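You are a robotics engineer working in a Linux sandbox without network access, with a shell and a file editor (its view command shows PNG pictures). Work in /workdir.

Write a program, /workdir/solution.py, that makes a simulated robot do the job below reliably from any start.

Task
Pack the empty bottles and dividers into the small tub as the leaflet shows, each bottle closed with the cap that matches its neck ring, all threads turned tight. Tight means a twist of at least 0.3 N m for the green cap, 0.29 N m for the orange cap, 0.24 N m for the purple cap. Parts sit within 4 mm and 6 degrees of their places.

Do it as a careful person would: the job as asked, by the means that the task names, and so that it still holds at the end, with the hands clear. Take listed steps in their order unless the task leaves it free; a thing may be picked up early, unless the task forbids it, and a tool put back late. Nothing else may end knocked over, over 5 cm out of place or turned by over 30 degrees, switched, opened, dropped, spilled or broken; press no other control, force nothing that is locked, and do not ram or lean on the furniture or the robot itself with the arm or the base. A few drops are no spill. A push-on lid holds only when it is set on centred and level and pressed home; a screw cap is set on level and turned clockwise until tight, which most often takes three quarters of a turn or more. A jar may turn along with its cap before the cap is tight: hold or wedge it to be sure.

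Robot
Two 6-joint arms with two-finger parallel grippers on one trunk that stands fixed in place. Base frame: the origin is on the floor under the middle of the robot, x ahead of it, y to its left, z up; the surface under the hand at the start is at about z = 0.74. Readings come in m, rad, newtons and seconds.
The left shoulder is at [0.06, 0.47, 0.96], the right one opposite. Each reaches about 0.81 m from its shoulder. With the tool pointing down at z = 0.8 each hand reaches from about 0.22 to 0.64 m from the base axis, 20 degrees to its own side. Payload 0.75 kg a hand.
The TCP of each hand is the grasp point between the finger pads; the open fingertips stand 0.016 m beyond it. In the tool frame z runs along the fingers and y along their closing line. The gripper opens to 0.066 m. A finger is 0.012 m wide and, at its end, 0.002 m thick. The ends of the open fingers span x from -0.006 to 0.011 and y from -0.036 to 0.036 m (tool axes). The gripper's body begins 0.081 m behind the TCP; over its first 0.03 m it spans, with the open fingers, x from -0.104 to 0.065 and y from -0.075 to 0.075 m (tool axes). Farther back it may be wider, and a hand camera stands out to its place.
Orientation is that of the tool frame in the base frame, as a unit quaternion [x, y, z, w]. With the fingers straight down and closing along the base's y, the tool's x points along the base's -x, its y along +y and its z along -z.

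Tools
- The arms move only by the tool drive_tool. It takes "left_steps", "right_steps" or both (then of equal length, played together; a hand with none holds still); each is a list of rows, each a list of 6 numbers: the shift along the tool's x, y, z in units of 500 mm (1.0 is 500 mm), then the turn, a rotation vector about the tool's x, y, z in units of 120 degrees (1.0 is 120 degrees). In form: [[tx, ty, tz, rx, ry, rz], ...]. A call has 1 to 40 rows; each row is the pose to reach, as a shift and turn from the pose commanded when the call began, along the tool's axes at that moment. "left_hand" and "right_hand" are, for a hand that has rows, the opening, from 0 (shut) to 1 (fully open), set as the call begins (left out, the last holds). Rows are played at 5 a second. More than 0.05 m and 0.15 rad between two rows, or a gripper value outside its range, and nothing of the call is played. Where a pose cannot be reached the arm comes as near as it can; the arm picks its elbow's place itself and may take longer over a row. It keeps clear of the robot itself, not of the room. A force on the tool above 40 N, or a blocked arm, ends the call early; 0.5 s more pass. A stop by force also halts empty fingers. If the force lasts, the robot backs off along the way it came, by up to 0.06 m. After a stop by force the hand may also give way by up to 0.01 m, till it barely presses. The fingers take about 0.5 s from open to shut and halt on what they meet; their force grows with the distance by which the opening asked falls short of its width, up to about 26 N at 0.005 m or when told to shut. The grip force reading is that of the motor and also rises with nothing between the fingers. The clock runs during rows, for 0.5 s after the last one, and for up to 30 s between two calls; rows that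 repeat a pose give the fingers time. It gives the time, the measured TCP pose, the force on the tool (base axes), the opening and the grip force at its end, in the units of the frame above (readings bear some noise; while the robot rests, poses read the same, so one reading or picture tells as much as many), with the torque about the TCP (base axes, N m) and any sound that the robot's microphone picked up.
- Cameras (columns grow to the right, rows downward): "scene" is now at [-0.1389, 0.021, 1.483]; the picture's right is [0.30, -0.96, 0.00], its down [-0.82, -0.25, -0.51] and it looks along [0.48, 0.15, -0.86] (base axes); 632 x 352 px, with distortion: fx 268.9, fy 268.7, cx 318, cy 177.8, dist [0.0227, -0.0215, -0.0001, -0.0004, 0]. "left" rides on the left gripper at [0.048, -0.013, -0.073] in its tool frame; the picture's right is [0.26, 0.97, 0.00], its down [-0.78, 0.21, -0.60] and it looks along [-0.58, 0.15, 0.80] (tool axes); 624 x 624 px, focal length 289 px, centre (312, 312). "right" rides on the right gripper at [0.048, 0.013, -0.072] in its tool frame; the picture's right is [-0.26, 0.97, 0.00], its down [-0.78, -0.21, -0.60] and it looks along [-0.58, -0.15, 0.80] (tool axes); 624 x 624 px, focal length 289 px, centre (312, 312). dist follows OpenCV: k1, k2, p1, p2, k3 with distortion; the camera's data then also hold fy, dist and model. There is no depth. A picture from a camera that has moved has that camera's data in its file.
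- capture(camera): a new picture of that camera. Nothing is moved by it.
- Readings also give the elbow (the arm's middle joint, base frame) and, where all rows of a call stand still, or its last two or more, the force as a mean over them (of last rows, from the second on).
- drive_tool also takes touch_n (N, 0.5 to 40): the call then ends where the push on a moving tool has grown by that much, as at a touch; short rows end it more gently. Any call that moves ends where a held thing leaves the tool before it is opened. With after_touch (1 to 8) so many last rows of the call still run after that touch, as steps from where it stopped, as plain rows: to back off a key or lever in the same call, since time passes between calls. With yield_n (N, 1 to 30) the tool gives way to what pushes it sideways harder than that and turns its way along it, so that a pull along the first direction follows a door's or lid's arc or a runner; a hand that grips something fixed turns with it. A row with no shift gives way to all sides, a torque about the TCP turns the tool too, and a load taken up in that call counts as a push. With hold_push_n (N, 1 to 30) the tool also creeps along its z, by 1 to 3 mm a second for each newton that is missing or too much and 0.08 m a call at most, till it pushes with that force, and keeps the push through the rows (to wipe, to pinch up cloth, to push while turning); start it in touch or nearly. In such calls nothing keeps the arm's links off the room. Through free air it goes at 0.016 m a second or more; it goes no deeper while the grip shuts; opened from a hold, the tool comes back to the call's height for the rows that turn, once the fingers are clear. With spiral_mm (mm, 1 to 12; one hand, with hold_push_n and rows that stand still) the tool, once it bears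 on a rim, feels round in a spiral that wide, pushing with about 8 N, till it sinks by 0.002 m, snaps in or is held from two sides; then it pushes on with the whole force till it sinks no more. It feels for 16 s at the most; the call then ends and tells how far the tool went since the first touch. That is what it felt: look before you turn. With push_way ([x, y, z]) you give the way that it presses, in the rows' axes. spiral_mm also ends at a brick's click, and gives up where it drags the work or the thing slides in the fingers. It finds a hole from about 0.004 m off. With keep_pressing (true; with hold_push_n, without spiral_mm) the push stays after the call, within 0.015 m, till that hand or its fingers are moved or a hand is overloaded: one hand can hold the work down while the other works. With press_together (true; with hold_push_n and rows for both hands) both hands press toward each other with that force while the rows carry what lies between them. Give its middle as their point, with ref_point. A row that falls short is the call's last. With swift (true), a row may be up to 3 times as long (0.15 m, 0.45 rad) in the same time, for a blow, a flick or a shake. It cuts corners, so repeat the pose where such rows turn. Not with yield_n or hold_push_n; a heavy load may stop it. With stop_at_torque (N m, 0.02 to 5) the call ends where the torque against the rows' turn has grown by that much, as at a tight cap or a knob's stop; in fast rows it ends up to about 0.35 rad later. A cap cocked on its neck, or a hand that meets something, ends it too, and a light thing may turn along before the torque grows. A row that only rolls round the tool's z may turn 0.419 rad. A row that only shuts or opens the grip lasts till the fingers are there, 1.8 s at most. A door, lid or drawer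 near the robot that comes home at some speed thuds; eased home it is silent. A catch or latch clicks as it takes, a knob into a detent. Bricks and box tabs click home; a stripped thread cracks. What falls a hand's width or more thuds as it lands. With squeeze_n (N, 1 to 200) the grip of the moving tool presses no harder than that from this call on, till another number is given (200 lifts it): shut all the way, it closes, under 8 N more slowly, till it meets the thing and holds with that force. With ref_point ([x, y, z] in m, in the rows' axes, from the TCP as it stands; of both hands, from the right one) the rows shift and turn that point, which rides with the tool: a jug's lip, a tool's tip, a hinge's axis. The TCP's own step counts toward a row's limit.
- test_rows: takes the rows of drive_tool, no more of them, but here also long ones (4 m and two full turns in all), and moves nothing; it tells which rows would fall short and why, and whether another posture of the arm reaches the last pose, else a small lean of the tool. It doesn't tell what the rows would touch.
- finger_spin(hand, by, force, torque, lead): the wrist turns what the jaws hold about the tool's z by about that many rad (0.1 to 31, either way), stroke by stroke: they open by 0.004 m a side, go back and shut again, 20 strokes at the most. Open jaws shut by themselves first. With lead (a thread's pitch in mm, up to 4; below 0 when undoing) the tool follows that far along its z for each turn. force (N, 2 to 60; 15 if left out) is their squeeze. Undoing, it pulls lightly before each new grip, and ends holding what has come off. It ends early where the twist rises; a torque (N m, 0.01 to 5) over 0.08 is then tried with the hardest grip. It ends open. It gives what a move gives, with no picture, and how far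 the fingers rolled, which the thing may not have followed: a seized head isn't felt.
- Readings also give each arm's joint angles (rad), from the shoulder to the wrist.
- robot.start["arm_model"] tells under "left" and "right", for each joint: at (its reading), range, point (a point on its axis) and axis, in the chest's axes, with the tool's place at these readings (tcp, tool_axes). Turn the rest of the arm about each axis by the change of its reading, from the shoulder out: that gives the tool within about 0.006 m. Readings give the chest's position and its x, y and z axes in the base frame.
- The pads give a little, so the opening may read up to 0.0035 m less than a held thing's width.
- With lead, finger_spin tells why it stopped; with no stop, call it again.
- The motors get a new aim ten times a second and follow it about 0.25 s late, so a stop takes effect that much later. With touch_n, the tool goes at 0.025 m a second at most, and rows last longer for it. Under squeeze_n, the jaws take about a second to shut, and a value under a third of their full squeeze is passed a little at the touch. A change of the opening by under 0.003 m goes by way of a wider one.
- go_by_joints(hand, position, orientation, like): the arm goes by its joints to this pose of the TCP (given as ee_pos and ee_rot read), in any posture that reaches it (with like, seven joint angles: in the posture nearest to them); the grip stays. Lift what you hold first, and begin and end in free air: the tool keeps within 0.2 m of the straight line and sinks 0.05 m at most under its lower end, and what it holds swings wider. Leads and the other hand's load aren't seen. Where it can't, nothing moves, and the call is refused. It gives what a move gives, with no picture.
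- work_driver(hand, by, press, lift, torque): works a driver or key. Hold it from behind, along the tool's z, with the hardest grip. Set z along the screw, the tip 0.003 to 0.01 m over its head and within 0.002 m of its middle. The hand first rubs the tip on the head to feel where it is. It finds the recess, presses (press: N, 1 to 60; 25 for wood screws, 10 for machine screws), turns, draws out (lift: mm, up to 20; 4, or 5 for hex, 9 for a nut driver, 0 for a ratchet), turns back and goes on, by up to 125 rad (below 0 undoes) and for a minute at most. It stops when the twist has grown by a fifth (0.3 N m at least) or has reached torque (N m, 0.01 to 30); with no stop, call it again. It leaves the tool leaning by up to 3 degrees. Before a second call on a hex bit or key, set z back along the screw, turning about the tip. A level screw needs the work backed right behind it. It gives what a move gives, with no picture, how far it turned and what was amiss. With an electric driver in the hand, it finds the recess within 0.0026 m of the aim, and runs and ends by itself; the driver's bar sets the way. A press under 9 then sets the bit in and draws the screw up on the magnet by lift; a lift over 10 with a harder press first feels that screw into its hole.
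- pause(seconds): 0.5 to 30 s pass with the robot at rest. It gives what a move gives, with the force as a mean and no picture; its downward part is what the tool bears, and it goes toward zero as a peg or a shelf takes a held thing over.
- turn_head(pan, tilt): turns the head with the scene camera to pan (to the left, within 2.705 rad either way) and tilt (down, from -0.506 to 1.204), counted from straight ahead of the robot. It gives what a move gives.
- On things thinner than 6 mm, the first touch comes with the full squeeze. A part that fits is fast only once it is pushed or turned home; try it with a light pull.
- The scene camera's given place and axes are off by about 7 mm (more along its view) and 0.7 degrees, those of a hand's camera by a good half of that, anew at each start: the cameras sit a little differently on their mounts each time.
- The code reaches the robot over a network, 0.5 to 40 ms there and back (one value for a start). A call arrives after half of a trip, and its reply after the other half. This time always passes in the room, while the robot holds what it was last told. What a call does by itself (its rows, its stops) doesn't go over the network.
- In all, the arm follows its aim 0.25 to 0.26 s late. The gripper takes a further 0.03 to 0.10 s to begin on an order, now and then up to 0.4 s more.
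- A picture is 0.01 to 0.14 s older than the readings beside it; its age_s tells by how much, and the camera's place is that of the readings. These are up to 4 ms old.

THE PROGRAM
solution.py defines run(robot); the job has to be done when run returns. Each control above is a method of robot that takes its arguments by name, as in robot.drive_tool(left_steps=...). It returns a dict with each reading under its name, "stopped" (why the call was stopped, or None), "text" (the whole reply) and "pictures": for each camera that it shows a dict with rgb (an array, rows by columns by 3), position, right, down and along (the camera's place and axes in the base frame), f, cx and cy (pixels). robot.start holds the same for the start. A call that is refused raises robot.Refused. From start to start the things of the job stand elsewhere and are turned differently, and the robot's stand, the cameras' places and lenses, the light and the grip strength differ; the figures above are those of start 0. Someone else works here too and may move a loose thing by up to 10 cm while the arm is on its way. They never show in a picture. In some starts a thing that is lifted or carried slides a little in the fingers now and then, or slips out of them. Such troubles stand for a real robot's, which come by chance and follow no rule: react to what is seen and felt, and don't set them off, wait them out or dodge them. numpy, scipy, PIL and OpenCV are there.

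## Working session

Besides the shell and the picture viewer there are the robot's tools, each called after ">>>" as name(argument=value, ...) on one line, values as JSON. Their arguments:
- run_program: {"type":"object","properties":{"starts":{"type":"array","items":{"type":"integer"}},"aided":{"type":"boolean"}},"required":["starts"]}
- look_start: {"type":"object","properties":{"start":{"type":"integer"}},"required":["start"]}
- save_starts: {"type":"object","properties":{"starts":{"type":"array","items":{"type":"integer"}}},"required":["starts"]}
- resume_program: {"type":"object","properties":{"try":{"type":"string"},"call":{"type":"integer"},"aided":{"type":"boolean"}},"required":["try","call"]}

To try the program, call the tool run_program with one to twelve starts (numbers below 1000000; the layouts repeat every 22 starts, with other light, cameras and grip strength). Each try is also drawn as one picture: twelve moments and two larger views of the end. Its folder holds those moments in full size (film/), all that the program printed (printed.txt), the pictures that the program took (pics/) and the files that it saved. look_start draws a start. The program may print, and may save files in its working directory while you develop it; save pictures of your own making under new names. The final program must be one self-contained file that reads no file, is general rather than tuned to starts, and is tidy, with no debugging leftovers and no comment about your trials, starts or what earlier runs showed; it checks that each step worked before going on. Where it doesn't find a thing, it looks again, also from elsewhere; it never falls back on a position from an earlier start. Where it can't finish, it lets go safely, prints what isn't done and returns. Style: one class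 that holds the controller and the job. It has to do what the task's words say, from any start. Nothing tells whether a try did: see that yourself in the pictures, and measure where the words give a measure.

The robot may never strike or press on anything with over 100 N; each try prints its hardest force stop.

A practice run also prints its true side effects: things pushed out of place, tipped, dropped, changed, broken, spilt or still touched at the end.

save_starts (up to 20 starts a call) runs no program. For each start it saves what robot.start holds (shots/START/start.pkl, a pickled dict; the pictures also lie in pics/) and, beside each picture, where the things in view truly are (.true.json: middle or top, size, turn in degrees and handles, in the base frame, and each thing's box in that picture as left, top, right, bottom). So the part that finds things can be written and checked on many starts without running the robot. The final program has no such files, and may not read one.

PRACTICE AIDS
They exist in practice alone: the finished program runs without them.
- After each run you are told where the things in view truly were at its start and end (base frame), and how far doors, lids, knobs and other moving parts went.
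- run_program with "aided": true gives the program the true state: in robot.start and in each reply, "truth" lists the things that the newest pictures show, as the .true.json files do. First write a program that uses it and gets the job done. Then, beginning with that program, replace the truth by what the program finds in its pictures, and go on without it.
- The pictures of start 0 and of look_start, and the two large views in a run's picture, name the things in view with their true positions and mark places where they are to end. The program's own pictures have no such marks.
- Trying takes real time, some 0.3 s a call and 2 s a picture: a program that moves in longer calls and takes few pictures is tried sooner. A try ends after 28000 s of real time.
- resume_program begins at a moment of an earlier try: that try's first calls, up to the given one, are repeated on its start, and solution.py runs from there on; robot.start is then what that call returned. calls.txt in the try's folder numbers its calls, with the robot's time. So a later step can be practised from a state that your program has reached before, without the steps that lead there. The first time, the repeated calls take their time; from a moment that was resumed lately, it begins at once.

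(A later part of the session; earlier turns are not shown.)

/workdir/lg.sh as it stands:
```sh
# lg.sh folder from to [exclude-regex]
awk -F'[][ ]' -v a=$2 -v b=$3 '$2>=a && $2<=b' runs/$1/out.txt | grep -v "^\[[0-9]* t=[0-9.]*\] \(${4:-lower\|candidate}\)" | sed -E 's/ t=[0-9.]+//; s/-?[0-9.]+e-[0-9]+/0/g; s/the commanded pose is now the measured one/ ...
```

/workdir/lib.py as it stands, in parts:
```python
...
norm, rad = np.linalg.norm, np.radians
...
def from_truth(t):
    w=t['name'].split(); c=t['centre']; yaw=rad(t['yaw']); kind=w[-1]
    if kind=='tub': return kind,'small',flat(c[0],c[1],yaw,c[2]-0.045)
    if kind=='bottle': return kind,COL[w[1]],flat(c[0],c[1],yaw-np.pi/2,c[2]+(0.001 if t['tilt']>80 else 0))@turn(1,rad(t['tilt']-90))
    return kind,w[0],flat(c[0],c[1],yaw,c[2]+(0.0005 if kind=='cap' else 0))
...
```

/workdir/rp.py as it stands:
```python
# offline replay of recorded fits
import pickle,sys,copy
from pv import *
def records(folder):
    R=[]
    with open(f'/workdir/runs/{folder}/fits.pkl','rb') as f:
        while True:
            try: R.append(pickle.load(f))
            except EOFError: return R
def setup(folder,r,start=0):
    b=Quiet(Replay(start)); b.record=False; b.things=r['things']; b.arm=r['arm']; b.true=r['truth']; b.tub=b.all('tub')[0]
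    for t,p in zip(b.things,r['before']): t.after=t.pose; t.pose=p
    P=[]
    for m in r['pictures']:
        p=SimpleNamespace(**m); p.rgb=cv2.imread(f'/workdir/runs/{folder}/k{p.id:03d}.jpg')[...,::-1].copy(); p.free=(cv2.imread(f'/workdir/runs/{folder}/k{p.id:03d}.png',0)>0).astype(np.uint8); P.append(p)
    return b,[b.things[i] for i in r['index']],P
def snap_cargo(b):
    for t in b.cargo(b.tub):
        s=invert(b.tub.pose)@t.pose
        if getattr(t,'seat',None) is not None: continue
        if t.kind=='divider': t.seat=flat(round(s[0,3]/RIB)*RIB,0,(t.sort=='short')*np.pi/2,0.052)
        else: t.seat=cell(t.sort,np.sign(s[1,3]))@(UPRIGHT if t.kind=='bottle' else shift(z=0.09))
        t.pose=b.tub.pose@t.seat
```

```bash
cd /workdir; grep -v 'spot\|held' runs/029_start16/out.txt | cut -c1-200
```

```text
[691 t=1192.0] peck 0 0 1 hover [0.0 0.2 -12.3] [-1.2 0.7 -11.0] down [-0.2 -0.3 -1.7] [-0.7 -1.2 -0] 1 [-1.7 0.3 10.6]
[703 t=1204.7] peck 0 0 2 hover [0.2 -0.1 -11.9] [-1.9 -0.5 -10.0] down [0.8 -0 -2.6] [-0.7 -1.2 -0] 1 [-1.8 0.1 10.6]
[715 t=1217.3] peck -0.8 0 2 hover [-0.8 0.1 -11.6] [-2.9 -0.8 -8.0] down [-0.6 0.1 -8.7] [-3.2 0.2 -7.0] 1 [-1.6 0.3 10.6]
[727 t=1230.1] peck 0.8 0 2 hover [0.6 -0.0 -12.1] [-1.9 -0.5 -8.0] down [1.0 -0.0 -3.7] [-1 -0.3 -0] 1 [-1.6 -0.1 10.7]
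[743 t=1247.1] peck 0 0.8 3 hover [0.4 0.1 -11.8] [-1.9 -0.5 -7.0] down [0.6 0.2 -4.1] [-1.9 -0.5 -0] 1 [-1.5 -0.0 10.7]
[764 t=1270.7] peck 0 -0.8 3 hover [-1.3 0.3 -11.8] [-4.1 -0.1 -7.0] down [-0.9 -0.4 -8.7] [-2.2 0.4 -7.0] 1 [-2.0 0.1 10.6]
[771 t=1277.9] peck 0 0 1 hover [-0.2 0.4 -11.8] [-1.2 0.7 -10.0] down [-0.3 0.1 -2.4] [-1 -0.3 -0] 1 [-1.7 0.1 10.7]
[781 t=1287.9] peck -1.5 0 2 hover [-1.5 0.0 -12.3] [-3.9 -1.0 -8.0] down [-0.6 0.1 -7.9] [-4.1 -0.1 -8.0] 1 [-1.3 0.4 10.7]
[787 t=1293.8] peck 1.5 0 1 hover [1.2 -0.2 -12.2] [-0.3 1.0 -11.0] down [1.3 -0.7 -1.8] [-1.2 0.7 1] 1 [-1.5 0.1 10.7]
[796 t=1302.9] peck 0 1.5 2 hover [-0.2 1.1 -11.8] [-2.2 0.4 -8.0] down [-1.0 1.4 -9.3] [-3.4 1.2 -7.0] 1 [-1.2 -0.1 10.6]
[815 t=1323.8] peck 0 -1.5 3 hover [0.2 -1.4 -12.3] [-2.9 -0.8 -9.0] down [0.1 -1.4 -7.6] [-2.9 -0.8 -7.0] 1 [-1.5 -0.1 10.7]
[830 t=1340.7] peck 0 0 2 hover [0.4 0.0 -11.9] [-1.2 0.7 -10.0] down [-0.1 -0.2 -2.5] [-1 -0.3 -0] 1 [-1.9 -0.2 10.8]
[845 t=1357.5] peck -0.8 0.8 2 hover [-0.5 1.0 -11.4] [-3.2 0.2 -8.0] down [-0.7 0.9 -9.6] [-3.4 1.2 -7.0] 2 [-1.8 -0.2 10.7]
[866 t=1380.8] peck -0.8 -0.8 3 hover [-1.0 -0.7 -11.4] [-3.6 -2.0 -8.0] down [-0.7 -0.8 -8.2] [-2.9 -0.8 -7.0] 2 [-1.5 0.1 10.8]
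[883 t=1398.8] peck 0.8 0.8 3 hover [0.7 1.8 -11.9] [-1.5 1.7 -8.0] down [0.2 0.8 -2.5] [-2.2 0.4 -0] 1 [-2.0 0.2 10.7]
[898 t=1415.6] peck 0.8 -0.8 2 hover [1.0 -0.4 -12.1] [-1.9 -0.5 -9.0] down [0.7 -0.1 -3.9] [-1 -0.3 1] 1 [-1.9 -0.0 10.5]
[911 t=1429.6] peck -2.2 0 2 hover [-2.7 -0.1 -11.9] [-6.1 -0.6 -8.0] down [-1.8 -0.2 -9.1] [-5.3 0.6 -8.0] 1 [-1.7 0.4 10.6]
[922 t=1440.8] peck 0 0 2 hover [-0.0 -0.2 -12.2] [-1.9 -0.5 -9.0] down [0.7 0.2 -2.7] [-1 -0.3 -0] 1 [-1.9 0.2 10.6]
[923 t=1442.1] cpu 9.06
```

```bash
cd /workdir; python3 tg.py '026_start[123]' 2>&1 | cut -c1-400; python3 tg.py '026_start1[01]' 2>&1 | cut -c1-400; ls runs/021*; grep -i 'tight\|turn' runs/021*/out.txt runs/021*/printed.txt | cut -c1-220 | head -50
```

```text
== 026_start1
gre  [522 H-4300 h2.0 D0.5(z192 t0 d2.3) S291T(222,b-37) R S450F(67,b-41) 3/67 20/67b-43 39/66b-45 55/65b-46
ora  [572 H-3800 h0.6 D1.5(z192 t0 d1.0) S293T(208,b-43) R S451F(59,b-52) 22/58 37/59b-55 43/58b-57
pur  [621 H-3800 h0.9 D-5.9(z200 t2 d2.2) h0.4 D-0.1(z192 t0 d0.0) R S297T(273,b-56) R S443F(120,b-50) 12/120 23/119b-52 31/119b-54 38/119b-57
gre  [725 H-4400 h1.5 D0.7(z192 t1 d2.1) S296T(294,b-55) R S440F(152,b-57) !!right stopped in row 2 (left hand): the held thing left the tool; -6/153 5/152b-59 6/152b-62 2/152b-65 4/152b-68 -2/152b-71 5/152b-74 4/152b-77 2/152b-80 1/152b-83 2/152b-86 3/152b-89 -1/152b-92 4/152b-95 4/152b-98 6/152b-101 4/152b-104 1/153b-108 -3/153b-111 2/152b-113
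ora  [850 H-3500 h1.8 D1.3(z192 t0 d0.0) S296T(244,b-57) R S453F(105,b-75) 23/104 15/101 21/99b-76 27/97b-77 29/95b-78 27/94b-79 29/90 38/90b-81 35/90b-84 4/90b-89 1/90b-92 5/90b-95 18/90b-97 30/89b-99 !!right stopped in row 2 (left hand): the held thing left the tool; -2/92b-106 2/91b-108 2/91b-111 3/91b-114 1/91b-117 -4/91b-120
pur  [966 H-5000 h0.7 D0.8(z192 t1 d1.0) S290T(248,b-45) R S458F(98,b-62) 18/98b-63 26/97b-65 30/94 25/91 25/89b-66 34/88b-67 51/88b-70
== 026_start2
gre  [478 H-2100 h1.1 D-6.3(z200 t1 d4.5) h1.6 D-7.2(z200 t1 d3.6) h2.3 D-7.3(z200 t1 d3.6) [511 H-1828 h1.7 D-6.5(z200 t1 d4.5) h2.0 D-6.7(z200 t1 d3.1) h2.2 D-7.2(z200 t1 d3.6) [546 H-2300 h2.1 D-7.0(z200 t0 d3.6) h2.7 D-6.6(z200 t1 d5.8) h3.2 D-6.8(z200 t1 d3.1) [580 H-1252 h3.8 D-0.8(z194 t1 d3.3) R S298T(323,b-78) R S443F(178,b-77) 11/178b-80 9/178b-83 -1/178b-86 13/178b-89 7/178b-92 -2/178b-
ora  [673 H-2000 h0.9 D1.7(z192 t1 d1.4) R S298T(221,b-64) R S441F(80,b-66) -1/79 38/79b-67 48/78b-69
pur  [733 H-2500 h1.1 D2.1(z192 t0 d1.1) S292T(209,b-66) R S460F(52,b-78) 7/51 23/51b-80 35/51b-83 44/51b-85
gre  [826 H-1600 h0.4 D-6.1(z200 t1 d2.0) h1.2 D-7.4(z200 t2 d2.8) h1.4 D-6.7(z200 t2 d2.2) [862 H-2800 h0.6 D1.7(z192 t1 d1.1) S292T(208,b-62) R S441F(75,b-77) 18/74b-78 23/72 34/69 36/67b-79 33/65b-80 42/65b-82
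ora  [934 H-800 h1.3 D-6.4(z200 t2 d2.9) h1.6 D-6.8(z200 t1 d2.2) h1.8 D-6.5(z200 t1 d3.6) [968 H-2897 h2.0 D-6.9(z200 t1 d4.2) h2.6 D-6.8(z200 t0 d2.8) h2.7 D-6.9(z200 t2 d2.0) [1008 H-1400 h0.4 D-5.2(z200 t3 d2.3) h2.6 D0.0(z192 t1 d0.9) R S298T(182,b-56) R S454F(39,b-69) 25/38 27/35 36/32 44/30
pur  [1097 H-4100 h2.2 D-1.0(z194 t12 d2.3) R S298T(237,b-91) R S452F(85,b-94) 26/84 54/84b-95
== 026_start3
gre  !!left stopped in row 30 (left hand): the held thing left the tool; [511 H-3900 h3.0 D-7.6(z202 t7 d3.5) h2.2 D-1.8(z194 t5 d1.0) R S297T(275,b107) R S438F(132,b109) 17/132 33/131b107 42/132b104
ora  [573 H-2200 h1.4 D-4.6(z200 t2 d2.2) h2.7 D-4.3(z194 t12 d3.0) h1.9 D-4.2(z198 t9 d1.5) [605 H-2500 h1.2 D1.9(z192 t1 d3.6) R S297T(298,b97) R S455F(147,b90) 6/147b89 7/148b86 20/148b83 26/147b81 !!left stopped in row 1 (right hand): the held thing left the tool; -2/147b78 5/146b76 2/147b72 2/146b70 5/146b67 3/146b64 1/147b60 6/146b58 7/146b55 4/146b52 4/146b49 4/146b46 4/146b43 4/146b40 2/14
pur  [713 H-5000 h3.3 D-7.5(z200 t3 d2.8) h3.7 D-7.1(z198 t5 d4.2) h4.6 D-1.2(z192 t1 d3.5) R S297T(135,b91) R S460F(343,b80) 25/342 45/341b79
gre  [818 H-2800 h0.4 D-5.4(z200 t2 d2.2) h0.5 D-7.6(z200 t3 d2.3) h0.4 D-8.1(z200 t4 d2.2) [856 H-3400 h0.7 D-6.8(z200 t3 d3.2) h0.3 D-8.7(z200 t3 d2.9) h1.2 D-8.4(z200 t2 d1.4) [887 H-2800 h1.7 D-8.4(z200 t2 d2.3) h1.9 D-8.3(z200 t1 d2.0) h1.1 D-8.1(z200 t4 d1.0) [922 H-3000 h1.0 D-1.7(z192 t1 d2.0) R S297T(229,b131) R S447F(93,b118) 25/92 35/91b116 30/88 26/87b114 27/86b113 39/84b111 36/83b110 
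ora  [1010 H-3300 h2.9 D0.6(z194 t5 d0.0) R S297T(271,b76) R S449F(126,b69) 8/125 37/125b68
pur  [1093 H-5800 h3.2 D-6.1(z200 t2 d2.8) h3.3 D-5.3(z198 t9 d2.8) h3.5 D-1.2(z194 t6 d2.0) R S297T(290,b73) R S414F(174,b72) 12/172 17/169 18/166 20/163 25/161 40/158
== 026_start10
gre  [507 H-4600 h0.4 D-1.1(z192 t1 d1.2) S290T(167,b-70) R S444F(10,b-67) 24/9b-66 45/8b-67
ora  [549 H-5400 h1.5 D-0.3(z192 t0 d2.0) S303T(146,b-21) R S448F(6,b-26) 7/5 20/5b-28 29/4b-30 43/5b-33
pur  [599 H-5200 h0.3 D-0.4(z192 t1 d1.4) R S297T(185,b-32) R S439F(43,b-32) 21/43 44/41b-33
gre  [690 H-6200 h0.4 D-0.8(z192 t0 d1.0) S300T(319,b-82) R S441F(190,b-94) 20/189 28/189b-97 25/187b-98 23/186b-100 27/186b-102 34/184b-103 45/182b-104
ora  [768 H-5000 h0.7 D0.2(z192 t1 d2.1) R S298T(266,b-19) R S454F(121,b-31) 19/121 24/121b-34 27/120b-36 27/117 30/114 39/114b-38 53/114b-41
pur  [848 H-5000 h1.1 D-7.0(z200 t1 d1.4) h0.3 D0.5(z192 t0 d1.0) R S297T(334,b-103) R S463F(181,b-116) 20/181 34/180b-117 37/180b-120
== 026_start11
gre  [496 H-5800 h1.4 D-0.7(z192 t0 d2.8) S302T(292,b-42) R S446F(154,b-48) 13/154 35/152 46/149
ora  [547 H-3700 h1.6 D-0.9(z194 t6 d2.9) R S298T(171,b-71) R S433F(34,b-71) 18/33 35/33b-73 26/33b-76 20/32b-79 29/33b-82 40/32b-84 41/30b-85
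pur  [613 H-3900 h3.2 D-0.7(z192 t1 d2.2) R S296T(207,b-55) R S444F(55,b-51) 18/55 27/54b-53 34/54b-56 39/54b-59
gre  [711 H-3600 h0.6 D0.2(z192 t0 d2.8) S294T(286,b-56) R S441F(141,b-59) -1/142b-61 4/141b-63 4/141b-66 14/141b-69 23/141b-71 !!right stopped in row 1 (left hand): the held thing left the tool; 0/141b-76 6/142b-79 7/141b-82 2/142b-85 -2/142b-88 3/141b-91 4/142b-94 0/142b-97 2/141b-99 5/141b-102 7/141b-105 1/142b-109 5/141b-111 6/142b-115 3/142b-118
ora  [830 H-3600 h0.3 D-1.2(z194 t0 d3.6) S308T(272,b-63) R S454F(130,b-68) 9/129 18/129b-71 29/129b-73 !!right stopped in row 2 (left hand): the held thing left the tool; -4/129b-78 4/130b-81 6/130b-84 0/130b-87 4/130b-90 6/130b-93 2/130b-96 9/130b-99 8/130b-102 -3/130b-105 1/130b-108 -2/129b-111 0/130b-114 -2/130b-117 -1/130b-120 9/130b-123 0/130b-126
pur  [950 H-3700 h2.3 D-0.6(z194 t5 d0.0) R S298T(276,b-52) R S462F(123,b-62) 24/122b-61 31/122b-64 44/121b-66
calls.txt
cp_above.pkl
cp_second.pkl
cp_snug.pkl
film
film.png
out.txt
pics
printed.txt
shot033.pkl
shot034.pkl
shot035.pkl
shot036.pkl
shot037.pkl
shot038.pkl
shot039.pkl
shot040.pkl
shot041.pkl
solution.py
trace.txt
runs/021_start9/out.txt:[349 t=579.8] turn q6 -84.2 lag 0.77 Tz 0.07 Fz 11.6 z 0.9448 w 0.0301 cap [0.287, -0.168, 0.931] -57.0 1 bot [0.288, -0.167, 0.838] -28.0 0 holder Tz -0.01
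runs/021_start9/out.txt:[350 t=582.0] turn q6 -26.2 lag 0.73 Tz 0.05 Fz 10.5 z 0.9444 w 0.0301 cap [0.286, -0.168, 0.931] -115.0 1 bot [0.287, -0.168, 0.838] -28.0 1 holder Tz -0.04
runs/021_start9/out.txt:[351 t=584.1] turn q6 32.0 lag 0.3 Tz 0.03 Fz 9.7 z 0.9438 w 0.0301 cap [0.286, -0.168, 0.93] -174.0 1 bot [0.287, -0.168, 0.838] -28.0 1 holder Tz -0.03
runs/021_start9/out.txt:[352 t=586.2] turn q6 89.6 lag 0.68 Tz 0.07 Fz 19.1 z 0.9432 w 0.0301 cap [0.287, -0.168, 0.93] 129.0 1 bot [0.287, -0.167, 0.838] -28.0 0 holder Tz -0.06
runs/021_start9/out.txt:[353 t=588.4] turn q6 147.5 lag 0.82 Tz 0.12 Fz 17.6 z 0.9427 w 0.0301 cap [0.287, -0.168, 0.929] 71.0 1 bot [0.288, -0.167, 0.838] -28.0 0 holder Tz -0.05
runs/021_start9/out.txt:[360 t=606.4] turn q6 -92.7 lag 0.51 Tz 0.03 Fz 0.8 z 0.95 w 0.0299 cap [0.288, -0.168, 0.929] 41.0 1 bot [0.288, -0.168, 0.838] -28.0 0 holder Tz -0.01
runs/021_start9/out.txt:[361 t=608.1] turn q6 -62.9 lag 0.59 Tz 0.03 Fz -0.1 z 0.9498 w 0.0297 cap [0.288, -0.168, 0.929] 11.0 1 bot [0.288, -0.167, 0.838] -28.0 0 holder Tz -0.03
runs/021_start9/out.txt:[362 t=609.9] turn q6 -32.7 lag 0.5 Tz 0.07 Fz 0.4 z 0.9497 w 0.0297 cap [0.288, -0.168, 0.929] -19.0 1 bot [0.289, -0.167, 0.838] -28.0 0 holder Tz -0.03
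runs/021_start9/out.txt:[363 t=611.6] turn q6 -2.7 lag 0.6 Tz 0.07 Fz 0.2 z 0.9496 w 0.0297 cap [0.288, -0.168, 0.929] -49.0 0 bot [0.289, -0.167, 0.838] -28.0 0 holder Tz -0.05
runs/021_start9/out.txt:[364 t=613.8] turn q6 27.3 lag 0.46 Tz 0.08 Fz 0.3 z 0.9496 w 0.0297 cap [0.288, -0.168, 0.929] -79.0 1 bot [0.288, -0.167, 0.838] -28.0 0 holder Tz -0.01
runs/021_start9/out.txt:[365 t=615.3] turn q6 42.0 lag 0.0 Tz -0.27 Fz -0.5 z 0.9495 w 0.0297 cap [0.288, -0.168, 0.929] -94.0 1 bot [0.288, -0.167, 0.838] -30.0 1 holder Tz 0.13
runs/021_start9/out.txt:[367 t=616.3] tighten q6 43.5 lag 2.38 Tz 0.32 Fz -0.6 z 0.9495 w 0.0297 cap [0.288, -0.168, 0.929] -95.0 1 bot [0.288, -0.167, 0.838] -30.0 1 holder Tz -0.3
runs/021_start9/out.txt:[368 t=617.2] tighten q6 47.6 lag 2.24 Tz 0.26 Fz 0.0 z 0.9494 w 0.0297 cap [0.288, -0.169, 0.929] -99.0 1 bot [0.288, -0.167, 0.838] -30.0 1 holder Tz -0.28
runs/021_start9/out.txt:[369 t=618.1] tighten q6 51.7 lag 2.34 Tz 0.29 Fz 0.0 z 0.9494 w 0.0297 cap [0.289, -0.169, 0.929] -103.0 1 bot [0.288, -0.168, 0.838] -31.0 1 holder Tz -0.27
runs/021_start9/out.txt:[370 t=619.1] tighten q6 55.2 lag 2.79 Tz 0.35 Fz 0.1 z 0.9494 w 0.0297 cap [0.288, -0.169, 0.929] -107.0 1 bot [0.288, -0.168, 0.838] -31.0 1 holder Tz -0.35
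runs/021_start9/out.txt:[371 t=620.0] tighten q6 59.4 lag 2.66 Tz 0.45 Fz -0.7 z 0.9494 w 0.0297 cap [0.289, -0.169, 0.929] -111.0 1 bot [0.288, -0.168, 0.839] -32.0 1 holder Tz -0.4
runs/021_start9/out.txt:[372 t=621.0] tighten q6 63.3 lag 2.87 Tz 0.43 Fz 0.7 z 0.9494 w 0.0297 cap [0.288, -0.169, 0.928] -113.0 1 bot [0.288, -0.168, 0.838] -33.0 1 holder Tz -0.45
runs/021_start9/out.txt:[373 t=621.9] tighten q6 67.2 lag 2.98 Tz 0.5 Fz 0.4 z 0.9494 w 0.0297 cap [0.288, -0.169, 0.928] -115.0 1 bot [0.288, -0.168, 0.838] -35.0 1 holder Tz -0.41
runs/021_start9/out.txt:[374 t=622.9] tighten q6 71.0 lag 3.28 Tz 0.6 Fz 2.3 z 0.9494 w 0.0297 cap [0.288, -0.169, 0.928] -116.0 1 bot [0.288, -0.168, 0.838] -35.0 1 holder Tz -0.51
runs/021_start9/out.txt:[375 t=623.8] tighten q6 74.8 lag 3.46 Tz 0.62 Fz -0.6 z 0.9494 w 0.0297 cap [0.288, -0.169, 0.928] -118.0 1 bot [0.288, -0.168, 0.838] -35.0 1 holder Tz -0.53
runs/021_start9/out.txt:[376 t=624.7] tighten q6 78.6 lag 3.73 Tz 0.55 Fz 0.7 z 0.9494 w 0.0297 cap [0.288, -0.169, 0.928] -119.0 1 bot [0.287, -0.168, 0.838] -35.0 1 holder Tz -0.48
runs/021_start9/out.txt:[377 t=625.9] tighten q6 82.9 lag 3.14 Tz 0.48 Fz -0.8 z 0.9496 w 0.0297 cap [0.288, -0.17, 0.928] -119.0 1 bot [0.287, -0.168, 0.838] -35.0 1 holder Tz -0.42
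runs/021_start9/out.txt:[378 t=626.8] tighten q6 87.1 lag 2.88 Tz 0.48 Fz 0.2 z 0.9495 w 0.0297 cap [0.288, -0.17, 0.928] -119.0 1 bot [0.287, -0.168, 0.838] -35.0 1 holder Tz -0.45
runs/021_start9/out.txt:[379 t=627.7] tighten q6 90.9 lag 3.05 Tz 0.5 Fz 5.2 z 0.9494 w 0.0297 cap [0.288, -0.17, 0.928] -119.0 1 bot [0.287, -0.168, 0.838] -35.0 1 holder Tz -0.5
runs/021_start9/out.txt:[380 t=628.7] tighten q6 94.5 lag 3.53 Tz 0.64 Fz 5.4 z 0.9494 w 0.0297 cap [0.288, -0.169, 0.928] -120.0 1 bot [0.287, -0.168, 0.838] -35.0 1 holder Tz -0.52
runs/021_start9/out.txt:[381 t=629.6] tighten q6 98.6 lag 3.36 Tz 0.65 Fz 0.2 z 0.9494 w 0.0297 cap [0.288, -0.169, 0.928] -123.0 1 bot [0.287, -0.168, 0.838] -37.0 1 holder Tz -0.51
runs/021_start9/out.txt:[382 t=630.7] tighten q6 102.8 lag 3.24 Tz 0.52 Fz 0.1 z 0.9492 w 0.0297 cap [0.287, -0.169, 0.928] -127.0 1 bot [0.287, -0.167, 0.838] -41.0 1 holder Tz -0.48
runs/021_start9/out.txt:[384 t=632.2] shot 41 left tight
```

```bash
cd /workdir && cat > mv.py <<'E'
from rp import *
import glob
# jumps of true places between fits for things that no hand is near
for f in sorted(glob.glob('runs/'+sys.argv[1])):
    name=f[5:]; s=int(name.split('start')[1])
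    try: R=records(name)
    except Exception: continue
    out=[]
    for l in open(f+'/out.txt'):
        w=l.split()
        if len(w)>3 and w[2]=='find': out.append(w[0][1:]+':'+w[4][:3]+w[5][:2]+'/'+w[6][:3])
    J=[]
    for r in R:
        t=r['things'][r['index'][0]]; b=r['before'][r['index'][0]]
        if t.place in('table','rack') and r['truth'] and b is not None:
            T=[from_truth(x)[2] for x in r['truth'] if from_truth(x)[:2]==(t.kind,t.sort)]
            d=min([norm(x[:2,3]-b[:2,3]) for x in T],default=0)
            if d>0.02 and not(J and J[-1][1]==t.kind and r['call']-J[-1][0]<25): J.append((r['call'],t.kind,round(d*1000)))
    print(name,' '.join(out),'|',J)
E
python3 mv.py '02[67]_*' | cut -c1-420
```

```text
026_start1 827:botor/tub | []
026_start10 58:botpu/tab 86:botpu/tab 126:tubsm/tab 147:tubsm/tab | []
026_start11 810:botor/tub | []
026_start12 71:botgr/tab 118:botpu/tab 722:capgr/tab 785:capgr/tab | [(722, 'cap', 22), (783, 'cap', 112), (845, 'cap', 112)]
026_start13 121:tubsm/tab 139:tubsm/tab 597:capgr/los | []
026_start14  | []
026_start15  | []
026_start2  | [(768, 'tub', 20)]
026_start3 146:tubsm/tab 155:tubsm/tab 171:tubsm/tab 692:botpu/tub | [(139, 'tub', 79), (706, 'tub', 32)]
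026_start6 162:tubsm/tab | []
026_start7 117:tubsm/tab 132:tubsm/tab 149:tubsm/tab | [(117, 'tub', 80)]
026_start8 71:botpu/tab 82:botgr/tab 166:tubsm/tab 564:botgr/tub | []
027_start13 118:tubsm/tab 137:tubsm/tab | []
027_start15  | []
027_start16 94:botpu/tab 119:botpu/tab 177:tubsm/tab 198:tubsm/tab 211:tubsm/tab 231:tubsm/tab 369:botgr/tab | [(70, 'bottle', 21), (198, 'tub', 32), (231, 'tub', 30), (369, 'bottle', 31)]
027_start17 94:botpu/tab 150:tubsm/tab 171:tubsm/tab | [(171, 'tub', 24)]
027_start4  | []
027_start5 209:divsh/rac 252:divsh/rac | []
```

```bash
cd /workdir && grep -H 'left the tool' runs/02[567]_*/out.txt | sed -E 's/the commanded pose is now the measured one//; s/runs\///; s/out.txt//' | cut -c1-190; grep -H '\] lost' runs/02[567]_*/out.txt | cut -c1-150; bash lg.sh 026_start3 480 505 candidate 170
```

```text
026_start1/:[745 t=1279.0] !! right stopped in row 2 (left hand): the held thing left the tool;  [close_bottles close_bottle tighten roll play]
026_start1/:[896 t=1487.3] !! right stopped in row 2 (left hand): the held thing left the tool;  [close_bottles close_bottle tighten roll play]
026_start11/:[742 t=1266.4] !! right stopped in row 1 (left hand): the held thing left the tool;  [do_job close_bottles close_bottle tighten play]
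026_start11/:[858 t=1441.3] !! right stopped in row 2 (left hand): the held thing left the tool;  [close_bottles close_bottle tighten roll play]
026_start3/:[143 t=272.4] !! left stopped in row 30 (left hand): the held thing left the tool;  [pack bring_tub drag_tub follow play]
026_start3/:[638 t=1058.5] !! left stopped in row 1 (right hand): the held thing left the tool;  [do_job close_bottles close_bottle tighten play]
runs/026_start13/out.txt:[597 t=995.0] lost cap 0 0.03
[480] spot tub small k117 0.5955 [-0.8577 -0.5143 0 0 0 1.415] | err [2.45 -2.969 0] tilt 0 yaw -0.5682
[480] held bottle purple k117 0 0 [0.768 0.8198] [-0.3 -0.8 -0.5 -0.7 -3.5 -1.9] | err [4.4 -3.1 0.4] tilt 0 in tub [67.0 33.8 209.4] true [65.5 32.3 209.0]
[483] hover bottle purple k117 0.002793 [0.6 0.2 0.7 -0.6 -2.1 -3.2] | err [4.8 -2.6 0.3] tilt 0 in tub [64.9 32.1 207.3] true [63.3 30.0 207.0]
[484] lower 0.08 [-0.2524 0.7262 -1.218 0.8164 -0.5023 -0.3812]
[485] lower 0.05 [-1.226 0.9788 -1.126 0.03616 1.316 -0.7669]
[486] lower 0.025 [-1.136 0.9289 -1.229 1.022 1.951 1.478]
[487] lower 0.001 [-1.25 0.7304 -1.324 2.499 2.444 0.8953]
[491] spot tub small k119 0.8323 [-0.1 0.1 0.0 0.0 0.0 4.3] | err [2.286 -2.929 0] tilt 0 yaw -0.3652
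[491] sits bottle purple k119 0.8311 [1.006 -1.158 0.1127] | err [4.2 -3.1 0.1] tilt 0 in tub [66.6 32.0 98.1] true [65.1 30.9 98.0]
[491] checkpoint bottles call 491 cpu 47.11 wall 13:33:28
[495] spot cap green k120 0.8889 [-0.1701 -0.2491 0 0 0 0] | err [7.5 -4.6 0.0] tilt 0
[500] take left cap green width 0.03 miss [-0.8503 0.5025 -1.59 -0.7631 1.817 -0.3535]
```

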